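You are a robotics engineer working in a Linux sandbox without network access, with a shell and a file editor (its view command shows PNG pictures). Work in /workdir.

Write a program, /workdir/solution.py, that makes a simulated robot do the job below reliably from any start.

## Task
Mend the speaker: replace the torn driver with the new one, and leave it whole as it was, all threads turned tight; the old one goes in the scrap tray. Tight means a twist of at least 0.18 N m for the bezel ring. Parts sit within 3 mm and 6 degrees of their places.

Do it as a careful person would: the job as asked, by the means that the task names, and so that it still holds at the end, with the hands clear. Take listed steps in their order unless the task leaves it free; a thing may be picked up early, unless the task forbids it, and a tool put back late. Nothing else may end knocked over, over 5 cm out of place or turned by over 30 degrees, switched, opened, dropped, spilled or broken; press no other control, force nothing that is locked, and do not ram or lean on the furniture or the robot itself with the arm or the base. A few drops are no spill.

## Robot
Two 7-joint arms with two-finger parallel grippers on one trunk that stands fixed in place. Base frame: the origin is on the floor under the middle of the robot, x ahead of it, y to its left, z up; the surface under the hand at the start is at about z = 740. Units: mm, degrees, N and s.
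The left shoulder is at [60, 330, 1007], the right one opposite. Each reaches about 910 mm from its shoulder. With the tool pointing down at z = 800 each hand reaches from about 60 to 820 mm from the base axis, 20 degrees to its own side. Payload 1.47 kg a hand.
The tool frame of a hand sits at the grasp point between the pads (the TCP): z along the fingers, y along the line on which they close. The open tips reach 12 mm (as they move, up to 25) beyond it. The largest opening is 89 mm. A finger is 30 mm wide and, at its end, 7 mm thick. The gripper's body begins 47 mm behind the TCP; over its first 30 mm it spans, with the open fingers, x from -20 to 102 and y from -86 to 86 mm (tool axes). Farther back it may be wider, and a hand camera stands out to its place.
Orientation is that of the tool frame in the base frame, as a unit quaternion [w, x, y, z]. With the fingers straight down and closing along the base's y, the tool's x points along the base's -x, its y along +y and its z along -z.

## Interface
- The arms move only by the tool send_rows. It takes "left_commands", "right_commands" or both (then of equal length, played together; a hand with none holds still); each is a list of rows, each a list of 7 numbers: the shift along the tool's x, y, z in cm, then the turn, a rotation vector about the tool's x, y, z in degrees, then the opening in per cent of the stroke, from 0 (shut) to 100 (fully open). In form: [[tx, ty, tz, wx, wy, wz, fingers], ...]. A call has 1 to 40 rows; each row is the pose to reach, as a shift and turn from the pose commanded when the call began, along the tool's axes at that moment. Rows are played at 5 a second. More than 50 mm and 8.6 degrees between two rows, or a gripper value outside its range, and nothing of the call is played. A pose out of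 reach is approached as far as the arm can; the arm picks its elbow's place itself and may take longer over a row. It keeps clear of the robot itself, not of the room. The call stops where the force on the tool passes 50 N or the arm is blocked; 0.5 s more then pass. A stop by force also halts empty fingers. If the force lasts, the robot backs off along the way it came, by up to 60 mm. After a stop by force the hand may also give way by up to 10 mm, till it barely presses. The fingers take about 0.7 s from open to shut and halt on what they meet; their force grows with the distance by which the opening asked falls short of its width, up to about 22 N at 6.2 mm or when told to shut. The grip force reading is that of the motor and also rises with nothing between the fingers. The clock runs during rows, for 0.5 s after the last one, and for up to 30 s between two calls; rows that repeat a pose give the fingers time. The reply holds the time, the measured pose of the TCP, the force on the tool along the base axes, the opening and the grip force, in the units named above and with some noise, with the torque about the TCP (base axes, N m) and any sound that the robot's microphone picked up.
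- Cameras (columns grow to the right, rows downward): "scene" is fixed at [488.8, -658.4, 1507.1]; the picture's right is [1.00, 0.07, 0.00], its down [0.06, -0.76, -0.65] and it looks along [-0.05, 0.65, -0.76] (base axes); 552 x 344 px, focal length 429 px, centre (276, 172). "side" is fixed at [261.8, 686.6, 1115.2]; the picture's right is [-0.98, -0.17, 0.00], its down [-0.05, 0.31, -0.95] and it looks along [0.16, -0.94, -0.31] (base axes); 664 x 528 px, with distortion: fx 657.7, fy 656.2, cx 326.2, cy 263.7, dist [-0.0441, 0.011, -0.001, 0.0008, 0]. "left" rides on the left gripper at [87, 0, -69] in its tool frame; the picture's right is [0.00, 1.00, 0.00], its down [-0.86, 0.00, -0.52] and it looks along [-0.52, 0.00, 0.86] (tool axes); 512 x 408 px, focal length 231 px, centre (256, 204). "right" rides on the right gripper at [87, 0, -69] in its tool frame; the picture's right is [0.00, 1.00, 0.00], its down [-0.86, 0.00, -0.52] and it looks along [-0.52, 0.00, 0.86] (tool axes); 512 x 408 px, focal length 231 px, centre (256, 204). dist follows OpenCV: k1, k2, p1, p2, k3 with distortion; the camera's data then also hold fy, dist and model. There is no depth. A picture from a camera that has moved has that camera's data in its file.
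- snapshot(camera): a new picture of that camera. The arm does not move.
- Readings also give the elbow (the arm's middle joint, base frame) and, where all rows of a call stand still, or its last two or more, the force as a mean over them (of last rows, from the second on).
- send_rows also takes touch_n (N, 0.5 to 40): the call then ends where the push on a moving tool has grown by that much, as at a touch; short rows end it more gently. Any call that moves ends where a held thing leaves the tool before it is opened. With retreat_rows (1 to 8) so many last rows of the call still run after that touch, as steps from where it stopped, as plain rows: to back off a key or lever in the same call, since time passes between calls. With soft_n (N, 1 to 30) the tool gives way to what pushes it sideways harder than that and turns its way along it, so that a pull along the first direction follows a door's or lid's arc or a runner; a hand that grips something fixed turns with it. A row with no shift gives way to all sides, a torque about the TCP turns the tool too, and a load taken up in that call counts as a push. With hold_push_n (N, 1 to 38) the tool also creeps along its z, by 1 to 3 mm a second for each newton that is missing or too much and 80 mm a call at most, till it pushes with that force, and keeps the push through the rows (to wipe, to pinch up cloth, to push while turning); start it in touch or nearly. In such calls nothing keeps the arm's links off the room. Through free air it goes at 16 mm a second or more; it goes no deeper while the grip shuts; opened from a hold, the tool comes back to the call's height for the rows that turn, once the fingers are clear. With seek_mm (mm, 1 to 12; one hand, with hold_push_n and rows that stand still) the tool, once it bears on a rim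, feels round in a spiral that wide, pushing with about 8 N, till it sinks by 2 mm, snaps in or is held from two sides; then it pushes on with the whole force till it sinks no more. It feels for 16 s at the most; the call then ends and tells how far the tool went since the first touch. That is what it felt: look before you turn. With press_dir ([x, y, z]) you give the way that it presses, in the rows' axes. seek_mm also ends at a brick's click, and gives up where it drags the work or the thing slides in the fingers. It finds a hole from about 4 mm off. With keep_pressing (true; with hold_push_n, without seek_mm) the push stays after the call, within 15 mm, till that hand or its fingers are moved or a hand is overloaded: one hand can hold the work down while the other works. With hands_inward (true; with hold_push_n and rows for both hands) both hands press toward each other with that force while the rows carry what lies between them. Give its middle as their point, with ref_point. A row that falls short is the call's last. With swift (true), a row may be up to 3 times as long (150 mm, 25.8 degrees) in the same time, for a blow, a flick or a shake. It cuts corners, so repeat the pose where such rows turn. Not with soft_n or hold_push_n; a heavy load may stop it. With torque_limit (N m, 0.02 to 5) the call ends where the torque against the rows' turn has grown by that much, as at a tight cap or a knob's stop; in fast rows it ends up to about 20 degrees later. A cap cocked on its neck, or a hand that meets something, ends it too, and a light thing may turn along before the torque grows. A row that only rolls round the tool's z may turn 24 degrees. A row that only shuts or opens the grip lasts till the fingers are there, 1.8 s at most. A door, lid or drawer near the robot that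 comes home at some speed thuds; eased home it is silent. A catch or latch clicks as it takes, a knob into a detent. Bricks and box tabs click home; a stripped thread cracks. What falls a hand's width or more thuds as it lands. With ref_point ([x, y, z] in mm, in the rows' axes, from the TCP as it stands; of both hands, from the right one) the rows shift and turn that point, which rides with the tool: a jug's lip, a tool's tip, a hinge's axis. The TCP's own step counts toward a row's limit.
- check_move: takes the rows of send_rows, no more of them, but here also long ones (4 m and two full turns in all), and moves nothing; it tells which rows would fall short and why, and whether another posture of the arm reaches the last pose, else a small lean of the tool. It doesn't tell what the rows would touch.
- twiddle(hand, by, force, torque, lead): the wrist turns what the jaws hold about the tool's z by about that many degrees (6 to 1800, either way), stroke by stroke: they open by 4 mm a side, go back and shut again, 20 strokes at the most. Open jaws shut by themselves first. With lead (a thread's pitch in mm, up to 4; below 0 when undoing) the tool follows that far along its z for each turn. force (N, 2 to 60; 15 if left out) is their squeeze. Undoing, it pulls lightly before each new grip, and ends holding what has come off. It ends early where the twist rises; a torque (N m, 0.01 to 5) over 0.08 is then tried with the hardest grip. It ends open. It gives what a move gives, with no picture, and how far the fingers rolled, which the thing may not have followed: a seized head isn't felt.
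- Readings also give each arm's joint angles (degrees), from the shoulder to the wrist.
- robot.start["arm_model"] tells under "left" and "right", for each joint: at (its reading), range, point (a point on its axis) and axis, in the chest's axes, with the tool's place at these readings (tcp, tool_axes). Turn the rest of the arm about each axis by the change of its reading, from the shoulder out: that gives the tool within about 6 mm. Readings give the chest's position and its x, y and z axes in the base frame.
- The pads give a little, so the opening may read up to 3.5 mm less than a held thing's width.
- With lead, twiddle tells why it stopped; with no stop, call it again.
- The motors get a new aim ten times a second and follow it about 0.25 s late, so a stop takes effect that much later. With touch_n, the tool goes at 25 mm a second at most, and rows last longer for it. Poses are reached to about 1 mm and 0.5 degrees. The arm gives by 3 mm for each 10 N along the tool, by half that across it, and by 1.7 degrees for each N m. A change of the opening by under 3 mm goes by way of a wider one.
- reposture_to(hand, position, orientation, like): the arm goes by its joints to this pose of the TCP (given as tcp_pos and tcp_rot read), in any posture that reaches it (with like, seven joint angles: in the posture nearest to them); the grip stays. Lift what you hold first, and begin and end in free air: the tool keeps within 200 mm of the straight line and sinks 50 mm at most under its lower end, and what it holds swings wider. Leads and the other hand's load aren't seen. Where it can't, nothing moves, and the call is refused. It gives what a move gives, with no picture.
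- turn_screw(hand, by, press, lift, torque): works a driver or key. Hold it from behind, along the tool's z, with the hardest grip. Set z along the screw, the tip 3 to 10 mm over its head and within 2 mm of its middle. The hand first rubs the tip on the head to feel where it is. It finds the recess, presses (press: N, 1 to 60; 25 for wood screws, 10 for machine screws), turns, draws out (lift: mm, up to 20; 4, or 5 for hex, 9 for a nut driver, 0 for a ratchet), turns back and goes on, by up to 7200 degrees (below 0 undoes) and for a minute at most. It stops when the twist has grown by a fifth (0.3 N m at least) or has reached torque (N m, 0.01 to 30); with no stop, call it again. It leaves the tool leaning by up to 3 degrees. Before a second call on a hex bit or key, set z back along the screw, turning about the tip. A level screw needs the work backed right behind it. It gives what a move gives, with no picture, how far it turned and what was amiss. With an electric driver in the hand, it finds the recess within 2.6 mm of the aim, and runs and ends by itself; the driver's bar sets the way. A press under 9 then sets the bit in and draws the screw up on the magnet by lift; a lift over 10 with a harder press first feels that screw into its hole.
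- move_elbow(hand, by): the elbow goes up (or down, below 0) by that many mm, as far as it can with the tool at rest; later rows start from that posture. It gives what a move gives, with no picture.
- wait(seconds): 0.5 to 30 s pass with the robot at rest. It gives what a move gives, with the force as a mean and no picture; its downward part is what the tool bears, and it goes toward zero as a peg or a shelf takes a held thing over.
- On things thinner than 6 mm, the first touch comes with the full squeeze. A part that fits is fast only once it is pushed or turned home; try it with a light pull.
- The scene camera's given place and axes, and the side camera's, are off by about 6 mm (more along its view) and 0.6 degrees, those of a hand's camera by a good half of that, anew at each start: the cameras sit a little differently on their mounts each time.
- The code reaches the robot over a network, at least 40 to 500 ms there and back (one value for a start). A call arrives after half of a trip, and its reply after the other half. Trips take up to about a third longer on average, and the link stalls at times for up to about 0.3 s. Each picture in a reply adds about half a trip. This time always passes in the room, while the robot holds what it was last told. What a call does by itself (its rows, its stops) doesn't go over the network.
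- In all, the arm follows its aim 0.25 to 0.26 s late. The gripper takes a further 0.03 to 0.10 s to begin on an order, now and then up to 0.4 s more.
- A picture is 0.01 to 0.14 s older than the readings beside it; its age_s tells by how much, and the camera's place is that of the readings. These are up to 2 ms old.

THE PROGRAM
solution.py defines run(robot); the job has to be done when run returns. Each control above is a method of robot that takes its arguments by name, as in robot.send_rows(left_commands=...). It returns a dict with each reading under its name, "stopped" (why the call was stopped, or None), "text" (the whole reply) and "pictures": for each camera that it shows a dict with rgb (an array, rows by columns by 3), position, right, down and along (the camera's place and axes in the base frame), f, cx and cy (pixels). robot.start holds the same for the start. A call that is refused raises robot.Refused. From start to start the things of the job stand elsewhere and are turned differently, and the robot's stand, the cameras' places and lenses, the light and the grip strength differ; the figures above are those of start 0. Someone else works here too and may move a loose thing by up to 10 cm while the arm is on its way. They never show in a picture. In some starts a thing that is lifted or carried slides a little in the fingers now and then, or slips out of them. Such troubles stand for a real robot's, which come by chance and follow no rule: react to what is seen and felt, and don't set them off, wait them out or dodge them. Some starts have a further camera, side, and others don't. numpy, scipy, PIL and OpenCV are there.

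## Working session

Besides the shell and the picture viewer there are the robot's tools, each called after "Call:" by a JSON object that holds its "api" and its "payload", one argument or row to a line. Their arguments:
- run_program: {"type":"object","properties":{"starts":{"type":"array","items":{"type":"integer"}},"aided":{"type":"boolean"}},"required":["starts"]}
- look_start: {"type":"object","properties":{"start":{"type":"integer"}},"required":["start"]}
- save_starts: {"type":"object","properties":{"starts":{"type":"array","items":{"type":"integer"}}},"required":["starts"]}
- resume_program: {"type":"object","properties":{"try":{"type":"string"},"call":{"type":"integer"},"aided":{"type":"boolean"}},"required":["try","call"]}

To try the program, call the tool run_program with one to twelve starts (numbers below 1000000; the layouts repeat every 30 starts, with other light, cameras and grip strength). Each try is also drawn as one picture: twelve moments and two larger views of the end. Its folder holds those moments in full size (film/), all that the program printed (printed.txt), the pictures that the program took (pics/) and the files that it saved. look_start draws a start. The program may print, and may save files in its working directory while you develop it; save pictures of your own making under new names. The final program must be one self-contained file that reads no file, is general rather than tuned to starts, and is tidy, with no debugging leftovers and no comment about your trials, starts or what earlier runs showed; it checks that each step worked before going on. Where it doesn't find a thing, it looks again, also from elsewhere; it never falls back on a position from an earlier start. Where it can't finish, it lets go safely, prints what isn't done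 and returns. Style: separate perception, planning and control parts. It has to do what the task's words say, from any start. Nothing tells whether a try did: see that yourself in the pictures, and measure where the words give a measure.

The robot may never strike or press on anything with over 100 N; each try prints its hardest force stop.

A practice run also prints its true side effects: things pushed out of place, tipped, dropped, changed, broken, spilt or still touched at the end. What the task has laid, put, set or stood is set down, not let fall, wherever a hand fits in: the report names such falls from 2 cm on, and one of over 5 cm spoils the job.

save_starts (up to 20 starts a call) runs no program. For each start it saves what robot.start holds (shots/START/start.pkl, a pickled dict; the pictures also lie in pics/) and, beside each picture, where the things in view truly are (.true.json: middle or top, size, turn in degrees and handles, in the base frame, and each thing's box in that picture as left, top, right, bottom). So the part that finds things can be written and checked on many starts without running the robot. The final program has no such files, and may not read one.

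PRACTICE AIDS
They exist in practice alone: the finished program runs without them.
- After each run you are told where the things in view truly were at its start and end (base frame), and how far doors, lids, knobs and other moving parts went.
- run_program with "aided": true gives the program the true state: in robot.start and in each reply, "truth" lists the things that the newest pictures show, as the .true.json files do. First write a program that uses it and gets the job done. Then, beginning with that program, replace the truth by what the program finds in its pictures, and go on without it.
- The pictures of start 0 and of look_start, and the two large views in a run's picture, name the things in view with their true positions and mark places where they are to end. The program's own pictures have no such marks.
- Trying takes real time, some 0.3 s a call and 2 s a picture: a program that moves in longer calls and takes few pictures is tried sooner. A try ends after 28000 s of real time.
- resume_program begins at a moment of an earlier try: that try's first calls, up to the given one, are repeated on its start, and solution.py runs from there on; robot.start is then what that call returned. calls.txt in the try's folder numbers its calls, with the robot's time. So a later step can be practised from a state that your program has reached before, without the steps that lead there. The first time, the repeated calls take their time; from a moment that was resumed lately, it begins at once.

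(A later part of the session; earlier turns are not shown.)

```bash
cd /workdir; ls; wc -l src/*; cat build.sh; ls runs | tail -20
```

```text
__pycache__
build.sh
col.py
data.py
dev.py
e1.py
e2.py
e3.py
e4.py
ed.py
exp.py
g2.py
gdata.py
h2.py
h3.py
h4.py
hdata.py
lib0.py
lib1.py
lk.py
mont.py
pics
runs
s1.py
s2.py
s3.py
s4.py
shots
solution.py
src
start0
t1.py
t2.py
t3.py
t4.py
t5.py
t6.py
t7.py
t8.py
tdata.py
truth.py
tune.py
tune2.py
tune3.py
tune4.py
unwrap.py
v1.py
v2.py
v3.py
view
z1.py
z2.py
  127 src/00_head.py
  170 src/10_models.py
  463 src/20_perception.py
  275 src/30_planning.py
  460 src/40_control.py
  313 src/50_job.py
   61 src/dev_hooks.py
   34 src/dev_rec.py
 1903 total
#!/bin/bash
# build.sh final | dev [experiment.py]
cd /workdir
cat src/[0-5]*.py > solution.py
if [ "$1" = dev ]; then cat src/dev_rec.py src/dev_hooks.py $2 >> solution.py; fi
python3 -m py_compile solution.py && wc -l solution.py
017_start15
017_start16
017_start17
017_start18
017_start19
018_start20
018_start21
018_start22
018_start23
018_start24
018_start25
019_start1
019_start20
019_start22
019_start25
019_start26
019_start27
019_start28
019_start29
019_start3
```

```bash
cd /workdir; cat src/00_head.py src/10_models.py src/50_job.py
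```

```text
"""Mend the can speaker: swap its torn driver for the new one.

The program has four parts:
  models      the shapes of the parts, of the holder and of the gripper;
  perception  finds things in the pictures of the hand cameras;
  planning    chooses hands, grips, free places and paths;
  control     moves the arms, and runs the job with a check after each step.

Units are mm, degrees, N and N m; positions are in the robot's base frame.
"""
import contextlib
import functools
import itertools
from dataclasses import dataclass, field

import cv2
import numpy as np
from scipy import ndimage
from scipy.optimize import least_squares
from scipy.spatial.transform import Rotation

UP = np.array([0.0, 0.0, 1.0])


class Trouble(Exception):
    """The job cannot go on."""


class Setback(Exception):
    """A step went wrong in a way that another attempt may put right."""


def unit(vector):
    vector = np.asarray(vector, float)
    return vector / max(np.linalg.norm(vector), 1e-9)


def at(xy, z):
    return np.array([xy[0], xy[1], z], float)


def apart(a, b):
    """Horizontal distance between two points."""
    return float(np.hypot(a[0] - b[0], a[1] - b[1]))


def heading_vector(heading):
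    return np.array([np.cos(np.radians(heading)), np.sin(np.radians(heading)), 0.0])


def turn(rotvec):
    return Rotation.from_rotvec(rotvec, degrees=True).as_matrix()


def rotvec_of(matrix):
    return Rotation.from_matrix(matrix).as_rotvec(degrees=True)


def angle_between(a, b):
    return float(np.degrees(np.arccos(np.clip(unit(a) @ unit(b), -1.0, 1.0))))


def turn_onto(a, b):
    """The least turn that takes the first direction onto the second."""
    return turn(unit(np.cross(a, b)) * angle_between(a, b))


def tool_axes(yaw=0.0, pitch=0.0):
    """Tool orientation. At (0, 0) the fingers point down, close along y and the
    camera is on the robot's side; a positive pitch raises the camera's side."""
    return turn([0, 0, yaw]) @ np.diag([-1.0, 1.0, -1.0]) @ turn([0, pitch, 0])


def heading_of(vector):
    return float(np.degrees(np.arctan2(vector[1], vector[0])))


def yaw_of(axes):
    return float(np.degrees(np.arctan2(-axes[0, 1], axes[1, 1])))


@dataclass
class Frame:
    """A rigid pose: an origin and three axes as columns."""
    origin: np.ndarray
    axes: np.ndarray

    @classmethod
    def along(cls, origin, axis):
        """A frame whose z is `axis`, for things that are round about it."""
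        z = unit(axis)
        x = unit(np.cross([0.0, 1.0, 0.0] if abs(z[1]) < 0.9 else [1.0, 0.0, 0.0], z))
        return cls(np.asarray(origin, float), np.column_stack([x, np.cross(z, x), z]))

    @property
    def axis(self):
        return self.axes[:, 2]

    @property
    def tilt(self):
        return angle_between(self.axis, UP)

    def to_world(self, points):
        return np.asarray(points) @ self.axes.T + self.origin

    def to_local(self, points):
        return (np.asarray(points) - self.origin) @ self.axes

    def __matmul__(self, other):
        return Frame(self.to_world(other.origin), self.axes @ other.axes)

    def inverse(self):
        return Frame(-self.origin @ self.axes, self.axes.T)

    def shifted(self, shift):
        return Frame(self.origin + shift, self.axes)

    def raised(self, height):
        return self.shifted(height * UP)

    def change_to(self, other):
        """The six numbers that nudge this frame onto the other."""
        return np.concatenate([other.origin - self.origin, rotvec_of(other.axes @ self.axes.T)])

    def nudged(self, change):
        """Shift and turn about its own origin by six numbers in the parent's axes."""
        return Frame(self.origin + change[:3], turn(change[3:]) @ self.axes)


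# =============================================================================
# Models
# =============================================================================

@dataclass(eq=False)
class Part:
    """A thing that is round about its z axis. Its frame sits in the middle of its
    top face; all figures are (radius, height) pairs in that frame."""
    name: str
    section: list               # outline of the solid
    edges: list                 # circles that show as edges
    paint: dict                 # for each shade, circles that have it
    steel: dict                 # circles of bare steel, by their normal's angle to the axis
    rests: tuple = (0.0,)       # tilts at which it can lie on a table
    pinch: float = 0.0          # the height at which the pads hold it
    bite: float = 0.0           # how far the finger tips reach past that, gripping from above
    solid: np.ndarray = field(init=False)

    CELL = 0.25

    def __post_init__(self):
        outline = np.array(self.section, float)
        self.radius, self.height = outline[:, 0].max(), -outline[:, 1].min()
        cells = np.zeros((int(self.height / self.CELL) + 3, int(self.radius / self.CELL) + 3), np.uint8)
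        cv2.fillPoly(cells, [np.int32(outline * [1, -1] / self.CELL + [0, 1])], 1)
        self.solid = cv2.erode(cells, np.ones((5, 5), np.uint8)).astype(bool)

    def contains(self, points):
        column = (np.hypot(points[..., 0], points[..., 1]) / self.CELL).astype(int)
        row = (1 - points[..., 2] / self.CELL).astype(int)
        return self.solid[row.clip(0, self.solid.shape[0] - 1), column.clip(0, self.solid.shape[1] - 1)]

    def crossed(self, points, eye, start=1.5):
        """Whether the line from each point toward the eye runs through the solid."""
        way = eye - points
        steps = np.arange(start, 2.2 * self.radius, 1.5)[:, None]
        return self.contains(points[..., None, :] + steps * way[..., None, :]).any(-1)

    @functools.cache
    def patches_in_sight(self, polar):
        """For each shade, the points that have it and show to an eye in the part's x-z plane,
        this many degrees off its axis, followed by their normals where they mirror."""
        def patch(circles, normal=(0.0, 0.0), start=1.5):
            points = np.vstack([np.hstack([circle(*place, 16), circle(*normal, 16)]) for place in circles])
            return points[~self.crossed(points[:, :3], eye, start)]

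        def direction(angle):
            return np.sin(np.radians(angle)), np.cos(np.radians(angle))

        eye = 200 * np.insert(direction(polar), 1, 0.0)
        halo = [(self.radius + 4, 1), (self.radius + 4, -0.3 * self.height)]
        return {**{shade: patch(circles) for shade, circles in self.paint.items()},
                "grey": np.vstack([patch(circles, direction(angle)) for angle, circles in self.steel.items()]),
                "ground": patch(halo, start=-2.2 * self.radius)}

    def underside(self, tilt):
        """How far its lowest point lies below the middle of its top face."""
        sine, cosine = np.sin(np.radians(tilt)), np.cos(np.radians(tilt))
        return max(r * sine - h * cosine for r, h in self.section)

    def middle(self, pose):
        return pose.origin - pose.axis * self.height / 2

    def flipped(self, pose):
        """The pose of the part turned over in its place."""
        return Frame.along(pose.origin - pose.axis * self.height, -pose.axis)

    def outline(self, pose):
        """Points round the corners of its section."""
        return pose.to_world(np.vstack([circle(r, h, 20) for r, h in self.section if r > 10]))

    def resting(self, xy, floor, tilt=0.0, heading=0.0):
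        """Its pose with its middle over xy, lying on a level surface."""
        axis = np.cos(np.radians(tilt)) * UP + np.sin(np.radians(tilt)) * heading_vector(heading)
        return Frame.along(at(xy + axis[:2] * self.height / 2, floor + self.underside(tilt)), axis)


def circle(radius, height, count):
    angles = 2 * np.pi * (np.arange(count) + 0.5) / count
    return np.column_stack([radius * np.cos(angles), radius * np.sin(angles), np.full(count, height)])


def driver_model(name, cone):
    return Part(
        name,
        section=[(0, -9), (6, -9), (17, -3), (20, -0.5), (24, 0), (24, -7), (21, -8), (13, -18),
                 (15, -19), (15, -28), (0, -28)],
        edges=[(17.35, -2.5), (23.8, -0.3), (23.95, -6.4), (14.6, -27.6)],
        paint={"black": [(20.5, 0.5), (24.3, -3.5), (15.3, -23), (2.5, -5)], cone: [(14, -4.5), (11, -6)]},
        steel={180: [(8, -28.3), (22.3, -7.8)]},
        rests=(0.0, 67.0, 180.0), pinch=-3.5, bite=3.2)


NEW_DRIVER = driver_model("new driver", "pale")
TORN_DRIVER = driver_model("torn driver", "dull")
GRILLE = Part(
    "grille",
    section=[(0, 0), (24, 0), (24, -8), (22, -8), (22, -3), (0, -3)],
    edges=[(23.85, -0.5), (23.8, -7.6), (21.9, -8.0)],
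    paint={},
    steel={0: [(21, 0.3), (14, 0.3), (6, 0.3)], 90: [(24.3, -2.5), (24.3, -5.5)], 180: [(23, -8.3), (14, -3.3), (6, -3.3)]},
    rests=(0.0, 180.0), pinch=-4.0, bite=2.8)
RING = Part(
    "bezel ring",
    section=[(21, 0), (29.5, 0), (29.5, -30), (25, -30), (25, -3), (21, -3)],
    edges=[(29.2, 0.0), (21.5, -0.1), (29.1, -28.5), (25.1, -29.9)],
    paint={},
    steel={0: [(23.5, 0.3), (27, 0.3)], 90: [(29.8, -3), (29.8, -15), (29.8, -27)], 180: [(27.5, -30.3)]},
    rests=(0.0, 90.0, 180.0), pinch=-10.0, bite=13.0)
SPEAKER = Part(
    "speaker",
    section=[(0, -3), (21, -3), (21, 0), (29.5, 0), (29.5, -30), (32, -32), (32, -85), (0, -85)],
    edges=RING.edges[:2],
    paint={"teal": [(32.3, -36), (32.3, -48)]},
    steel={0: [(23.5, 0.3), (27, 0.3), (12, -2.7)]})

PARTS = (RING, GRILLE, NEW_DRIVER, TORN_DRIVER)

# Heights over the table.
NOMINAL_TABLE = 740.0
SPEAKER_TOP = 95.0
SEATS = {NEW_DRIVER: 84.0, TORN_DRIVER: 84.0, GRILLE: 92.0, RING: SPEAKER_TOP}   # of the parts' tops
NECK_TOP = 76.0
RING_RISE = 6.0             # the ring's top lies this much higher at the start of its thread
THREAD_PITCH = 2.0

# Half length, half width and height of the holder's plate, its tabs and its jaws.
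HOLDER_BLOCKS = [(63.0, 45.0, 10.0), (84.0, 12.0, 6.0), (53.0, 28.0, 40.0)]
TRAY_BLOCK = (65.0, 55.0, 25.0)
TRAY_FLOOR = 4.0
LEAFLET_HALF_WIDTH, LEAFLET_HEIGHT, LEAFLET_LEAN = 210.0, 265.0, 0.65   # lean: mm back per mm up


def rectangle(half_length, half_width, height, spacing=6.0):
    """Points along a level rectangle."""
    x = np.linspace(-half_length, half_length, int(2 * half_length / spacing) + 2)
    y = np.linspace(-half_width, half_width, int(2 * half_width / spacing) + 2)
    return np.array([(a, b, height) for a in x for b in y[[0, -1]]] + [(a, b, height) for a in x[[0, -1]] for b in y])


SHOULDER = np.array([60.0, 330.0, 1007.0])      # the left one
TOO_CLOSE = 275.0           # to a shoulder, for its arm to reach down to the table

# The gripper, in its tool frame. Boxes are pairs of a low and a high corner.
STROKE = 88.9
FINGER_HALF_WIDTH = 15.0
BODY_BOXES = np.array([((-22, -86, -77), (30, 86, -47)), ((0, -55, -100), (104, 55, -47)),
                       ((-45, -60, -300), (60, 60, -77))], float)


def tip_reach(width):
    """How far the finger tips reach beyond the TCP at an opening."""
    return float(np.interp(width, [0, 35, 48, 53, 62, 76, 89], [24.5, 24.6, 23.3, 22.5, 20.7, 17.0, 12.5]))


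def finger_boxes(width):
    """Boxes round the pads and the links behind them."""
    tip, inner = tip_reach(width), width / 2
    one_side = [((-FINGER_HALF_WIDTH, inner, tip - 12), (FINGER_HALF_WIDTH, inner + 8, tip)),
                ((-FINGER_HALF_WIDTH, inner, tip - 38), (FINGER_HALF_WIDTH, inner + 14, tip - 12)),
                ((-18, inner - 2, -47), (18, inner + 34, tip - 38))]
    other_side = [((a[0], -b[1], a[2]), (b[0], -a[1], b[2])) for a, b in one_side]
    return np.array(one_side + other_side, float)


def gripper_boxes(width):
    return np.vstack([finger_boxes(width), BODY_BOXES])


TIGHTENING_TORQUE = 0.3     # well over the 0.18 that counts as tight
MAX_ACTIONS = 36


class Job:
    """Mends the speaker. It always takes the first goal that isn't met yet, so
    that whatever goes wrong on the way is put right before the work goes on."""

    GOALS = {TORN_DRIVER: "put the torn driver in the scrap tray", NEW_DRIVER: "fit the new driver",
             GRILLE: "put the grille back", RING: "screw the bezel ring on tight"}

    def __init__(self, robot):
        self.robot, self.scene = robot, Scene()
        self.handler = Handler(robot, self.scene)
        self.first_views = [hand.view(robot.start["pictures"][hand.side]) for hand in self.handler.hands]
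        self.ready = False      # everything has been found
        self.square = False     # driver and grille are lined up with the speaker's neck
        self.shaken = False     # something has fallen since the top of the speaker was last seen
        self.tight = False
        self.looked_over = False

    # ----- getting ready

    def get_ready(self):
        """Find everything and calibrate both hand cameras before anything is touched."""
        handler, scene = self.handler, self.scene
        for hand in sorted(handler.hands, key=lambda hand: -abs(hand.pose.origin[1])):
            handler.unwind(hand)
        handler.hand = None
        self.note_speaker(self.look_for_speaker(self.first_views))
        tops = [self.calibrate(hand) for hand in handler.hands]
        self.note_speaker(np.mean(tops, 0))
        scene.holder = find_holder(scene.survey, scene.holder.origin)
        scene.leaflet = find_leaflet(scene.survey, scene.holder.origin)
        scene.tray = find_tray(scene.survey, scene.table) or self.look_for_tray(scene.holder.origin)
        strays = scene.strays(scene.survey, scene.holder.origin)
        handler.lose(NEW_DRIVER, strays[0] if strays else scene.holder.origin + [-60.0, 0.0, 0.0])
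        for point in strays:
            if sighting := confirm(NEW_DRIVER, scene.survey, NEW_DRIVER.resting(point[:2], scene.table), True, span=24):
                scene.parts[NEW_DRIVER] = settled(scene, NEW_DRIVER, sighting.pose)
                break
        self.ready = True

    def look_for_speaker(self, views):
        """The top of the speaker, from the given views or else from further ones."""
        handler = self.handler
        found = find_speaker(views, self.scene.table)
        for hand, (x, y) in itertools.product(handler.hands, ((420, 250), (420, 30), (300, 130))):
            if found:
                break
            hand.move(Frame(np.array([x, y * hand.outward, self.scene.table + 320]), hand.easy_axes()))
            views = views[-1:] + [hand.look()]
            hand.move(handler.parking_pose(hand))
            found = find_speaker(views, self.scene.table)
        if not found:
            raise Trouble("the speaker is nowhere to be seen")
        return at(found.pose.origin, self.scene.table + SPEAKER_TOP)

    def note_speaker(self, top):
        scene = self.scene
        scene.table = top[2] - SPEAKER_TOP
        scene.holder = Frame(at(top, scene.table), np.eye(3))
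        scene.parts.update({part: scene.seat(part) for part in (TORN_DRIVER, GRILLE, RING)})

    def calibrate(self, hand):
        """Measure the hand camera's seat on the speaker's ring, and survey the table
        on that hand's side. Returns the middle of the ring's top."""
        handler, scene = self.handler, self.scene
        handler.use(hand)
        top = scene.seat(RING).origin
        tools = [Frame(top + height * UP, hand.easy_axes(more_yaw, pitch)) for height, more_yaw, pitch in
                 ((90, 0, 0), (35, -35, 0), (40, 70, 35), (35, 70, -12), (35, 140, 0))]
        views = [view for view in map(handler.look_from, tools) if view is not None]
        mount, top, support = calibrate(views, top) if len(views) > 3 else (None, None, 0.0)
        if support < 0.5:
            raise Setback(f"the {hand.side} camera cannot make out the bezel ring")
        hand.mount = mount
        tools = [Frame(top + [-30.0, side_step * hand.outward, 150.0], tool_axes(5 * hand.outward))
                 for side_step in (20, 190)]
        scene.survey += [view for view in map(handler.look_from, tools) if view is not None]
        return top

    def look_for_tray(self, near):
        handler, scene = self.handler, self.scene
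        for lookout in lookouts(scene, near):
            handler.use(handler.hands_for(lookout)[0])
            view = handler.look_from(Frame(at(lookout, scene.table + 230), handler.hand.easy_axes()))
            if view and (tray := find_tray([view], scene.table)):
                return tray
        raise Trouble("the scrap tray is nowhere to be seen")

    # ----- goals

    def is_met(self, part):
        pose = self.scene.parts.get(part)
        if pose is None:
            return False
        if part is RING:
            return self.tight
        if part is TORN_DRIVER:
            return self.scene.in_tray(part.middle(pose), margin=-12)
        seat = self.scene.seat(part).origin
        return self.ready and pose.tilt < 3 and abs(pose.origin[2] - seat[2]) < 1.5 and apart(pose.origin, seat) < 2.5

    def unmet(self):
        return [part for part in self.GOALS if not self.is_met(part)]

    def advance(self):
        """Do the next thing: get ready, find what is lost, work on a goal or look the work over."""
        lost = [part for part in PARTS if part not in self.scene.parts]
        if not self.ready:
            self.get_ready()
        elif lost:
            self.handler.locate(lost[0])
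        elif self.unmet():
            self.work_toward(self.unmet()[0])
        else:
            self.look_over()

    def work_toward(self, part):
        """Take the next step toward a part's goal, first clearing what lies in its way."""
        handler, scene = self.handler, self.scene
        stack = [other for other in reversed(self.GOALS) if scene.on_speaker(scene.parts[other].origin)]
        later = list(self.GOALS)[list(self.GOALS).index(part) + 1:]
        if stack and self.shaken:
            self.shaken = self.square = False
            handler.lose(stack[0], scene.holder.origin)
        elif stack and stack[0] in later and (part is not TORN_DRIVER or part in stack):
            self.pick_up(stack[0])
            handler.set_aside()
        elif part is TORN_DRIVER:
            self.scrap()
        elif part is RING and RING not in stack and not self.square:
            self.square_up()
        else:
            self.pick_up(part, scene.holder.origin)
            if abs(swivel_of(handler.hand.grasp)) > 150:
                handler.turn_over()
            if abs(swivel_of(handler.hand.grasp)) > 10:
                handler.set_aside()
            elif part is RING:
                self.screw_on()
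            else:
                self.fit(part)

    # ----- steps

    def pick_up(self, part, *then):
        pose = self.handler.reach_for(part, *then)
        if part is RING and self.scene.on_speaker(pose.origin) and pose.tilt < 5 \
                and pose.origin[2] < self.scene.seat(RING).origin[2] + RING_RISE + 2:
            self.unscrew()
        self.handler.take(part)

    def unscrew(self):
        handler, hand = self.handler, self.handler.hand
        pose = self.scene.parts[RING]
        grasp, effort, self.tight = hand.pose.inverse() @ pose, {}, False
        handler.lose(RING, pose.origin)
        for _ in range(6):
            stop = hand.twiddle(by=-1500, force=25, lead=-THREAD_PITCH, **effort)
            if "come off" in stop:
                self.scene.parts[RING] = hand.pose @ grasp
                return
            if "twist" in stop:
                effort = {"torque": 1.0}
            elif stop:
                break
        raise Setback("the bezel ring did not come off")

    def scrap(self):
        handler, scene = self.handler, self.scene
        scene.tray = self.look_for_tray(scene.tray.origin)
        self.pick_up(TORN_DRIVER, scene.tray.origin)

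        def check_tray(hand):
            if not tray_is_at(hand.look(), scene.tray, hand.part_pose.origin):
                raise Setback("the scrap tray is not where it was")

        leaning = 15 < abs(swivel_of(handler.hand.grasp)) < 165
        if leaning or not handler.set_down(scene.tray.origin + TRAY_FLOOR * UP, check_tray):
            handler.set_aside()

    def tool_to_seat(self, origin):
        """The tool's pose that holds the part upright with its top at `origin`."""
        hand = self.handler.hand
        axes = hand.easy_axes()
        return tool_for(hand.grasp, origin, turn_onto(axes @ hand.grasp.axis, UP) @ axes)

    def centre_over(self, seat):
        hand = self.handler.hand
        hand.move_exactly(self.tool_to_seat(at(seat, hand.part_pose.origin[2])))

    def bring_over_speaker(self, seat):
        handler = self.handler
        handler.go_over(self.tool_to_seat(seat))
        if not handler.check_grasp() or abs(swivel_of(handler.hand.grasp)) > 10:
            raise Setback(f"the {handler.hand.held.name} has turned in the fingers")

    def fit(self, part):
        """Lay the held driver or grille on the speaker."""
        handler, hand, seat = self.handler, self.handler.hand, self.scene.seat(part).origin
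        self.square = False
        self.bring_over_speaker(seat)
        for _ in range(4):
            self.centre_over(seat)
            handler.lower(self.tool_to_seat(seat))
            handler.check_grasp()
            if abs(hand.part_pose.origin[2] - seat[2]) < 2.0 and apart(hand.part_pose.origin, seat) < 1.5:
                handler.let_go(Frame.along(at(hand.part_pose.origin, seat[2]), UP))
                return
            hand.move(hand.aim.raised(2.5), step=CAREFUL)
        raise Setback(f"the {part.name} would not settle in its seat")

    def square_up(self):
        """Line driver and grille up with the speaker's neck, so that the ring passes over
        them: pinch all three together, first from one side and then across."""
        handler, scene = self.handler, self.scene
        handler.use(handler.hands_for(scene.holder.origin)[0])
        hand = handler.hand
        place = scene.holder.origin + (NECK_TOP - 7 + tip_reach(2 * GRILLE.radius)) * UP
        hand.opening = 100 * open_width(GRILLE) / STROKE
        handler.travel(Frame(place + 45 * UP, hand.easy_axes(90)))
        for more_yaw in (90, 0):
            if hand.move(Frame(place, hand.easy_axes(more_yaw)), step=CAREFUL, touch=6.0):
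                handler.lose(GRILLE, place)
                raise Setback("the fingers met something beside the speaker's neck")
            hand.set_width(0)
            hand.set_width(open_width(GRILLE))
        hand.move(hand.aim.raised(55), step=10.0)
        self.square = apart(handler.see(GRILLE, scene.seat(GRILLE)).origin, place) < 1.5

    def screw_on(self):
        """Lower the held ring over the grille to the start of its thread, and tighten it."""
        handler, hand = self.handler, self.handler.hand
        start = self.scene.seat(RING).raised(RING_RISE)
        self.bring_over_speaker(start.origin)
        for offset in [np.zeros(3)] * 2 + [0.9 * heading_vector(heading) for heading in range(0, 720, 144)]:
            self.centre_over(start.origin + offset)
            hand.move(self.tool_to_seat(start.origin + offset).raised(-3), step=GENTLE, touch=3.0)
            handler.check_grasp()
            if hand.part_pose.origin[2] < start.origin[2] + 2.0:
                break
            hand.move(hand.aim.raised(3), step=CAREFUL)
        else:
            self.square = False
            raise Setback("the bezel ring would not pass over the grille")
        self.tighten(start)

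    def tighten(self, start):
        handler, hand, seat = self.handler, self.handler.hand, self.scene.seat(RING)
        hand.held = None
        handler.lose(RING, start.origin)
        hand.set_width(open_width(RING))
        hand.move_exactly(grip_pose(RING, start, hand.easy_axes(), self.scene.table)[0])
        for _ in range(4):
            stop = hand.twiddle(by=1500, force=20, lead=THREAD_PITCH, torque=TIGHTENING_TORQUE)
            if stop:
                break
        hand.set_width(STROKE)
        pose = handler.inspect(RING, seat.origin)
        if pose is not None:
            self.scene.parts[RING] = pose
            self.tight = "rose to the torque" in stop and pose.tilt < 3 and np.linalg.norm(pose.origin - seat.origin) < 1.8

    def look_over(self):
        """See that the torn driver still lies in the tray."""
        handler, scene = self.handler, self.scene
        scene.tray = self.look_for_tray(scene.tray.origin)
        self.looked_over = True
        handler.see(TORN_DRIVER, scene.parts[TORN_DRIVER])

    # ----- the whole job

    def work(self):
        upset = False
        for _ in range(MAX_ACTIONS):
            try:
                if upset:
                    self.shaken |= self.handler.recover()
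                upset = False
                if self.looked_over and not self.unmet():
                    return
                self.advance()
            except Setback as setback:
                print(f"Setback: {setback}.")
                upset = True
        raise Trouble("too much has gone wrong")

    def leave(self):
        """Set down whatever is held, and take the hands clear."""
        handler = self.handler
        for release in (handler.recover, handler.give_up_hold):
            if handler.hand and handler.hand.held:
                attempt(release)
        attempt(handler.park)


def attempt(action):
    try:
        action()
    except (Setback, Trouble) as problem:
        print(f"Stopped: {problem}.")


def run(robot):
    job = Job(robot)
    attempt(job.work)
    job.leave()
    left_over = [Job.GOALS[part] for part in job.unmet()]
    print("Not done: " + "; ".join(left_over) + "." if left_over else "The speaker is mended.")
```

```bash
cd /workdir; cat src/40_control.py
```

```text
# =============================================================================
# Control
# =============================================================================

FAST, CARRYING, CAREFUL, GENTLE = 40.0, 20.0, 5.0, 1.5      # mm a row
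ROW_TURN, MAX_ROWS = 8.0, 40
USUAL_JOINTS = [-102.0, 66.0, 132.0, 118.0, -47.0, 111.0, -127.0]    # elbow out, away from the shoulder's dead point


class Hand:
    """One arm with its gripper and its camera."""

    def __init__(self, robot, side):
        self.robot, self.side, self.reading = robot, side, robot.start
        self.outward = 1 if side == "left" else -1
        self.shoulder = SHOULDER * [1, self.outward, 1]
        self.aim = self.pose            # the pose last commanded, as well as it is known
        self.opening = 100.0
        self.mount = np.zeros(6)
        self.warmth = table_warmth(robot.start["pictures"][side]["rgb"])
        self.held, self.grasp = None, None      # the part in the hand, and its pose in the tool frame
        self.grasp_bias = np.zeros(6)           # what the camera gets wrong about that pose

    @property
    def pose(self):
        w, x, y, z = self.reading[f"{self.side}_tcp_rot"]
        return Frame(np.array(self.reading[f"{self.side}_tcp_pos"], float),
                     Rotation.from_quat([x, y, z, w]).as_matrix())

    @property
    def width(self):
        return self.reading[f"{self.side}_gripper_width"]

    @property
    def joints(self):
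        return self.reading[f"{self.side}_joint angles"]

    @property
    def is_wound_up(self):
        """Whether the upper arm has swung past its dead point over the shoulder."""
        return self.joints[1] < 5

    @property
    def yaw(self):
        """The tool's yaw, with the full turns that the wrist's last joint tells."""
        yaw = yaw_of(self.pose.axes)
        by_joint = self.outward * (self.joints[6] + 120)
        return yaw + 360 * round((by_joint - yaw) / 360)

    @property
    def part_pose(self):
        return self.pose @ self.grasp

    def yaw_for(self, tool):
        """A pose's yaw within the wrist's range."""
        return self.outward * ((self.outward * yaw_of(tool.axes) + 60) % 360 - 60)

    def easy_axes(self, more_yaw=0.0, pitch=0.0):
        return tool_axes(self.outward * (EASY_YAW + more_yaw), pitch)

    def boxes(self):
        """Boxes round the gripper and what it holds."""
        if self.held is None:
            return gripper_boxes(max(self.width, self.opening / 100 * STROKE))
        outline = self.held.outline(self.grasp)
        return np.vstack([gripper_boxes(self.width), [[outline.min(0), outline.max(0)]]])

    def grips(self, part):
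        return abs(self.width - 2 * part.radius) < 4.0

    def view(self, picture):
        return View(picture, self.pose, self.width, self.mount, self.warmth)

    def look(self):
        return self.view(self.robot.snapshot(camera=self.side)["pictures"][self.side])

    def call(self, control, **arguments):
        """Use a control that moves this hand; returns why it stopped early, if it did."""
        try:
            self.reading = getattr(self.robot, control)(**arguments)
        except self.robot.Refused as refusal:
            raise Setback(f"{control} was refused: {refusal}") from refusal
        return self.reading["stopped"] or ""

    def wait(self, seconds):
        self.call("wait", seconds=seconds)
        self.aim = self.pose

    def commands(self, poses):
        """Rows for these poses. Their turns run on smoothly past half a turn."""
        rows, turned = [], np.zeros(3)
        for pose in poses:
            step = self.aim.inverse() @ pose
            short_way = rotvec_of(step.axes)
            long_way = short_way - 360 * unit(short_way)
            turned = short_way if (short_way - long_way) @ (2 * turned - short_way - long_way) >= 0 else long_way
            rows.append([*(step.origin / 10).tolist(), *turned.tolist(), float(self.opening)])
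        return {f"{self.side}_commands": rows}

    def reaches(self, poses):
        poses = poses[:-1][::len(poses) // (MAX_ROWS - 1) + 1] + poses[-1:]
        return f"{self.side} hand would fall short" not in self.robot.check_move(**self.commands(poses))

    def steps(self, goals, step=FAST):
        """Poses a row apart, in straight lines through the goals."""
        poses = [self.aim]
        for goal in goals:
            start, change = poses[-1], poses[-1].change_to(goal)
            count = int(max(np.linalg.norm(change[:3]) / step, np.linalg.norm(change[3:]) / ROW_TURN)) + 1
            poses += [start.nudged(change * k / count) for k in range(1, count + 1)]
        return poses[1:]

    def play(self, poses, touch=None):
        """Send the poses as rows, in as few calls as may be. Returns why they stopped early, if they did."""
        stop = ""
        while poses and not stop:
            turned = [np.linalg.norm(self.aim.change_to(pose)[3:]) > 165 for pose in poses[:MAX_ROWS]]
            count = turned.index(True) if any(turned) else len(turned)
            stop = self.call("send_rows", **self.commands(poses[:count]), **({"touch_n": touch} if touch else {}))
            self.aim, poses = self.pose if stop else poses[count - 1], poses[count:]
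            if self.held and (not self.grips(self.held) or "left the tool" in stop):
                raise Setback(f"the {self.held.name} slipped out of the fingers")
        return stop

    def move(self, *goals, step=FAST, touch=None):
        """Go through the poses in straight lines, and back if the arm falls short.
        Returns whether a touch ended the move."""
        start = self.aim
        stop = self.play(self.steps(goals, step) + [goals[-1]], touch)
        if stop and not (touch and "as much as was asked" in stop):
            raise Setback(f"the {self.side} arm stopped: {stop}")
        miss = self.aim.change_to(self.pose)
        if np.linalg.norm(miss[:3]) > 8 or np.linalg.norm(miss[3:]) > 4:
            self.aim = self.pose
            self.play(self.steps([*goals[-2::-1], start], min(step, CARRYING)))
            self.aim = self.pose
            raise Setback(f"the {self.side} arm fell short")
        self.aim = self.aim.nudged(0.4 * miss)      # the rest of a small miss is the joints' stick and slip
        return bool(stop)

    def move_exactly(self, goal, step=CAREFUL):
        for _ in range(3):
            self.move(goal, step=step)
            if apart(self.pose.origin, goal.origin) < 0.5:
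                break

    def set_width(self, width):
        self.opening = min(100.0, 100 * width / STROKE)
        self.move(self.aim)

    def reposture(self, tool):
        """Go to a pose high over the table in the arm's usual posture."""
        x, y, z, w = Rotation.from_matrix(tool.axes).as_quat().tolist()
        self.call("reposture_to", hand=self.side, position=tool.origin.tolist(), orientation=[w, x, y, z],
                  like=USUAL_JOINTS)
        self.aim = self.pose

    def level_elbow(self):
        """Keep the elbow out at its side; left alone, it creeps up and over the shoulder."""
        height = self.reading[f"{self.side}_elbow"][2] - self.shoulder[2]
        if not 30 < height < 215 and not self.is_wound_up:
            self.call("move_elbow", hand=self.side, by=150 - height)
            self.aim = self.pose

    def twiddle(self, **arguments):
        stop = self.call("twiddle", hand=self.side, **arguments)
        self.aim, self.opening = self.pose, min(100.0, 100 * self.width / STROKE)
        return stop


LOOK_DISTANCE = 38.0        # behind a grip, where the camera has the part in clear sight
EMPTY_HEIGHT, CARRY_HEIGHT = 110.0, 36.0    # of the lowest point of a hand on its way, over the table


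class Handler:
    """Finds, picks up, carries and sets down parts, with one hand at a time."""

    def __init__(self, robot, scene):
        self.scene = scene
        self.hands = [Hand(robot, "left"), Hand(robot, "right")]
        self.hand = None            # the one at work; the other is parked
        self.missing = {}           # for each part whose place isn't known, where to look first
        self.in_vain = []           # tool poses tried since a part was last taken or let go

    # ----- getting about

    def parking_pose(self, hand):
        return Frame(np.array([390.0, 430.0 * hand.outward, self.scene.table + 340]), hand.easy_axes())

    def unwind(self, hand):
        """Rise high over the table, and go to the parking place in the usual posture."""
        hand.move(at_height(hand.pose, self.scene.table + 360))
        hand.reposture(self.parking_pose(hand))

    def park(self):
        hand = self.hand
        if hand is not None:
            if hand.is_wound_up or not self.in_reach(self.parking_pose(hand)):
                self.unwind(hand)
            else:
                self.travel(self.parking_pose(hand))
            self.hand = None

    def use(self, hand):
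        """Make an empty hand the one at work."""
        if hand is not self.hand or hand.is_wound_up:
            self.park()
            self.hand = hand

    def hands_for(self, *points):
        """Both hands, the one first that reaches the points with more ease."""
        def effort(hand):
            reaches = [apart(hand.shoulder, point) for point in points]
            return max(reaches) + 20 * max(TOO_CLOSE - min(reaches), 0) - (110 if hand is self.hand else 0)

        return sorted(self.hands, key=effort)

    def path_to(self, goal):
        hand = self.hand
        floor = self.scene.table + (CARRY_HEIGHT if hand.held else EMPTY_HEIGHT)
        return route(hand.pose, goal, (hand.yaw, hand.yaw_for(goal)), hand.boxes(), self.scene.obstacles(), floor)

    def go_over(self, goal):
        """Rise, and go across to over the goal."""
        path, hand = self.path_to(goal), self.hand
        if path[0].origin[2] > hand.pose.origin[2] + 2:
            hand.move(path[0], step=10.0 if hand.held else FAST)
        hand.move(*path[1:], step=CARRYING if hand.held else FAST)

    def travel(self, goal):
        self.go_over(goal)
        if self.hand.pose.origin[2] > goal.origin[2] + 2:
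            self.hand.move(goal, step=CARRYING)

    def in_reach(self, *tools):
        """Whether the hand can travel to the first pose and go on through the others."""
        self.hand.level_elbow()
        return self.hand.reaches(self.path_to(tools[0]) + list(tools))

    def choose(self, tools, approach=0.0):
        """The first of the tool poses that is in reach from so far behind it, and
        unlike those tried in vain."""
        fresh = [tool for tool in tools if not any(is_like(tool, other) for other in self.in_vain)]
        for tool in fresh[:8]:
            if self.in_reach(backed_off(tool, approach), tool):
                self.in_vain.append(tool)
                return tool
        return None

    def look_from(self, tool):
        """A view from this pose, or from as close over it as is safe; None if out of reach."""
        self.hand.opening = 100.0
        tool = raised_clear(tool, self.hand.boxes(), self.scene.obstacles(), self.scene.table + 65, margin=20)
        if not self.in_reach(tool):
            return None
        self.travel(tool)
        return self.hand.look()

    # ----- finding

    def lose(self, part, near):
        self.scene.parts.pop(part, None)
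        self.missing[part] = near

    def locate(self, part):
        if part not in self.scene.parts:
            self.scene.parts[part] = self.search(part, self.missing[part])
        return self.scene.parts[part]

    def search(self, part, near):
        """Look for a part on the speaker if it was lost there, then for strays from high up."""
        scene, tried = self.scene, []
        if apart(near, scene.holder.origin) < 45 and (found := self.inspect(part, scene.seat(part).origin)):
            return found
        for lookout in lookouts(scene, near):
            self.use(self.hands_for(lookout)[0])
            view = self.look_from(Frame(at(lookout, scene.table + 200), tool_axes(5 * self.hand.outward)))
            for point in scene.strays([view], near)[:3] if view else []:
                if sum(apart(point, other) < 35 for other in tried) < 2:
                    tried.append(point)
                    if found := self.inspect(part, point):
                        return found
        if found := self.inspect(part, scene.seat(part).origin):
            return found
        raise Trouble(f"the {part.name} is nowhere to be seen")

    def inspect(self, part, point):
        """Look at a point closely from three sides. Returns the part's pose, if it is there."""
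        self.use(self.hands_for(point)[0])
        tools = [Frame(point + 60 * UP, self.hand.easy_axes(*angles)) for angles in ((0, 0), (70, 25), (70, -10))]
        views = [view for view in map(self.look_from, tools) if view is not None]
        return identify(self.scene, part, views, point) if views else None

    def see(self, part, pose):
        """Check with one picture that a part is at about this pose, and note its exact one."""
        sighting = confirm(part, [self.hand.look()], pose, self.scene.in_the_open(pose.origin))
        if sighting is None:
            self.lose(part, pose.origin)
            raise Setback(f"the {part.name} is not where it was")
        self.scene.parts[part] = sighting.pose
        return sighting.pose

    def check_grasp(self):
        """See how the held part sits between the pads now."""
        hand = self.hand
        sighting = find_in_hand(hand.held, hand.look(), hand.part_pose)
        if sighting is not None:
            hand.grasp = (hand.pose.inverse() @ sighting.pose).nudged(hand.grasp_bias)
        return sighting is not None

    # ----- picking up

    def reach_for(self, part, *then):
        """Bring a hand's open fingers round a part; `then` are the places it goes to next."""
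        pose = self.locate(part)
        for hand in self.hands_for(pose.origin, *then):
            self.use(hand)
            hand.opening = 100 * open_width(part) / STROKE
            grip = self.choose(plan_grips(self.scene, part, pose, hand.outward), LOOK_DISTANCE)
            if grip is not None:
                break
        else:
            raise Trouble(f"the {part.name} is out of reach")
        self.travel(backed_off(grip, LOOK_DISTANCE))
        pose = self.see(part, pose)
        grip, _ = grip_pose(part, pose, grip.axes, self.scene.floor(part.middle(pose))[2])
        hand.move(backed_off(grip, LOOK_DISTANCE - 5), step=CARRYING)
        if hand.move(grip, step=CAREFUL, touch=6.0):
            self.lose(part, pose.origin)
            raise Setback(f"the fingers met something beside the {part.name}")
        return pose

    def take(self, part):
        """Shut the fingers on a part, and check by width and by sight that they have it.
        While it still rests at a known height, the camera's bias can be told as well."""
        hand, pose = self.hand, self.scene.parts[part]
        hand.set_width(0)
        self.lose(part, pose.origin)
        if not hand.grips(part):
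            raise Setback(f"the fingers missed the {part.name}")
        view, to_tool = hand.look(), hand.pose.inverse()
        pose = pose.shifted(-hand.pose.to_local(pose.origin)[1] * hand.pose.axes[:, 1])
        free, rested = find_in_hand(part, view, pose), confirm(part, [view], pose, span=3)
        if free is None:
            raise Setback(f"the {part.name} does not sit in the fingers as it should")
        bias = (to_tool @ free.pose).change_to(to_tool @ (rested or free).pose)
        hand.grasp_bias = bias if np.abs(bias).max() < 2.5 else np.zeros(6)
        hand.held, hand.grasp = part, (to_tool @ free.pose).nudged(hand.grasp_bias)
        self.in_vain.clear()

    def turn_over(self):
        """Pass a part that is held upside down to the other hand, which takes it by its top."""
        giver, part = self.hand, self.hand.held
        taker, = (hand for hand in self.hands if hand is not giver)
        offer, ways_to_take = plan_hand_over(self.scene, giver.grasp, giver.outward)
        self.go_over(offer)
        giver.move(offer, step=CARRYING)
        try:
            self.take_from(giver, taker, ways_to_take)
        finally:
            empty = giver if taker.held else taker
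            empty.set_width(open_width(part))
            empty.move(backed_off(empty.aim, 100), self.parking_pose(empty))
        taker.move(Frame(taker.aim.origin, taker.easy_axes()), step=CARRYING)
        self.check_grasp()

    def take_from(self, giver, taker, ways_to_take):
        part, pose = giver.held, giver.part_pose
        grips = [grip_pose(part, pose, axes, self.scene.table)[0] for axes in ways_to_take]
        grip = next((grip for grip in grips if taker.reaches(taker.steps([backed_off(grip, 130), grip]))), grips[0])
        taker.opening = 100 * open_width(part) / STROKE
        taker.move(backed_off(grip, 130), backed_off(grip, LOOK_DISTANCE), step=CARRYING)
        sighting = fit_pose(part, [taker.look()], pose, OFFERED, grip.axes)
        pose = sighting.pose if sighting.sure else pose
        touched = taker.move(grip_pose(part, pose, grip.axes, self.scene.table)[0], step=CAREFUL, touch=6.0)
        taker.set_width(0)
        if touched or not taker.grips(part):
            raise Setback(f"the {taker.side} hand missed the {part.name}")
        taker.held, taker.grasp, taker.grasp_bias = part, taker.pose.inverse() @ pose, np.zeros(6)
        giver.held, self.hand = None, taker

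    # ----- setting down

    def lower(self, tool, beyond=4.0):
        """Feel the way down to where the held part should come to rest at this tool pose,
        and so far beyond. Returns how much higher than that the hand stopped."""
        hand = self.hand
        if hand.pose.origin[2] < tool.origin[2] + 8 or not hand.move(tool.raised(5), step=CAREFUL, touch=3.0):
            hand.move(tool.raised(-beyond), step=GENTLE, touch=2.5)
        return hand.pose.origin[2] - tool.origin[2]

    def let_go(self, pose):
        """Open the fingers from a part that rests at about this pose, back off and look at it."""
        hand, part = self.hand, self.hand.held
        hand.held, self.scene.parts[part] = None, pose
        self.in_vain.clear()
        hand.set_width(open_width(part))
        hand.move(backed_off(hand.aim, LOOK_DISTANCE), step=10.0)
        return self.see(part, pose)

    def set_down(self, spot, check_place=lambda view: None):
        """Rest the held part on level ground. Returns False if the place won't do."""
        hand, part = self.hand, self.hand.held
        tool = self.choose(plan_set_down(self.scene, part, hand.grasp, spot, hand.outward))
        if tool is None:
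            return False
        self.go_over(tool)
        check_place(hand)
        grasp_known = self.check_grasp()
        pose = hand.part_pose
        pose = part.resting(spot[:2], spot[2], pose.tilt, heading_of(pose.axis))
        tool = tool_for(hand.grasp, pose.origin, tool.axes)
        height = self.lower(tool, max(4.0, lowest_corner(tool, finger_boxes(hand.width)) - spot[2]))
        if height > 4 and grasp_known and self.check_grasp() and hand.part_pose.origin[2] > pose.origin[2] + 4:
            return False
        self.let_go(settled(self.scene, part, pose, within=15))
        return True

    def set_aside(self):
        """Stand the held part on a free place near the speaker."""
        hand = self.hand
        near = self.scene.holder.origin + [-60.0, 100.0 * hand.outward, 0.0]
        room = 85 if abs(swivel_of(hand.grasp)) < 15 else 130
        refused = []
        for spot in free_spots(self.scene, hand.held, near, room):
            if all(apart(spot, other) > 60 for other in refused):
                if self.set_down(spot):
                    return
                refused.append(spot)
        raise Trouble(f"there is no free place for the {hand.held.name}")

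    def give_up_hold(self):
        """The last resort: feel straight down till the held part rests, and open the fingers."""
        hand = self.hand
        self.lower(at_height(hand.pose, self.scene.table + 10))
        self.lose(hand.held, hand.pose.origin)
        hand.held = None
        hand.set_width(hand.width + 15)

    def recover(self):
        """After a setback, get back to an empty, open hand clear of the work.
        Returns whether a part has fallen."""
        hand = self.hand
        if hand is None:
            return False
        hand.wait(2.0)
        fallen = hand.held is not None and not hand.grips(hand.held)
        if fallen:
            self.lose(hand.held, hand.pose.origin)
            hand.held = None
        if hand.held:
            self.check_grasp()
            self.set_aside()
        elif hand.pose.origin[2] < self.scene.table + 200:
            hand.set_width(max(hand.width + 14, 62))
            with contextlib.suppress(Setback):
                hand.move(backed_off(hand.aim, 30), step=CAREFUL, touch=10.0)
        return fallen
```

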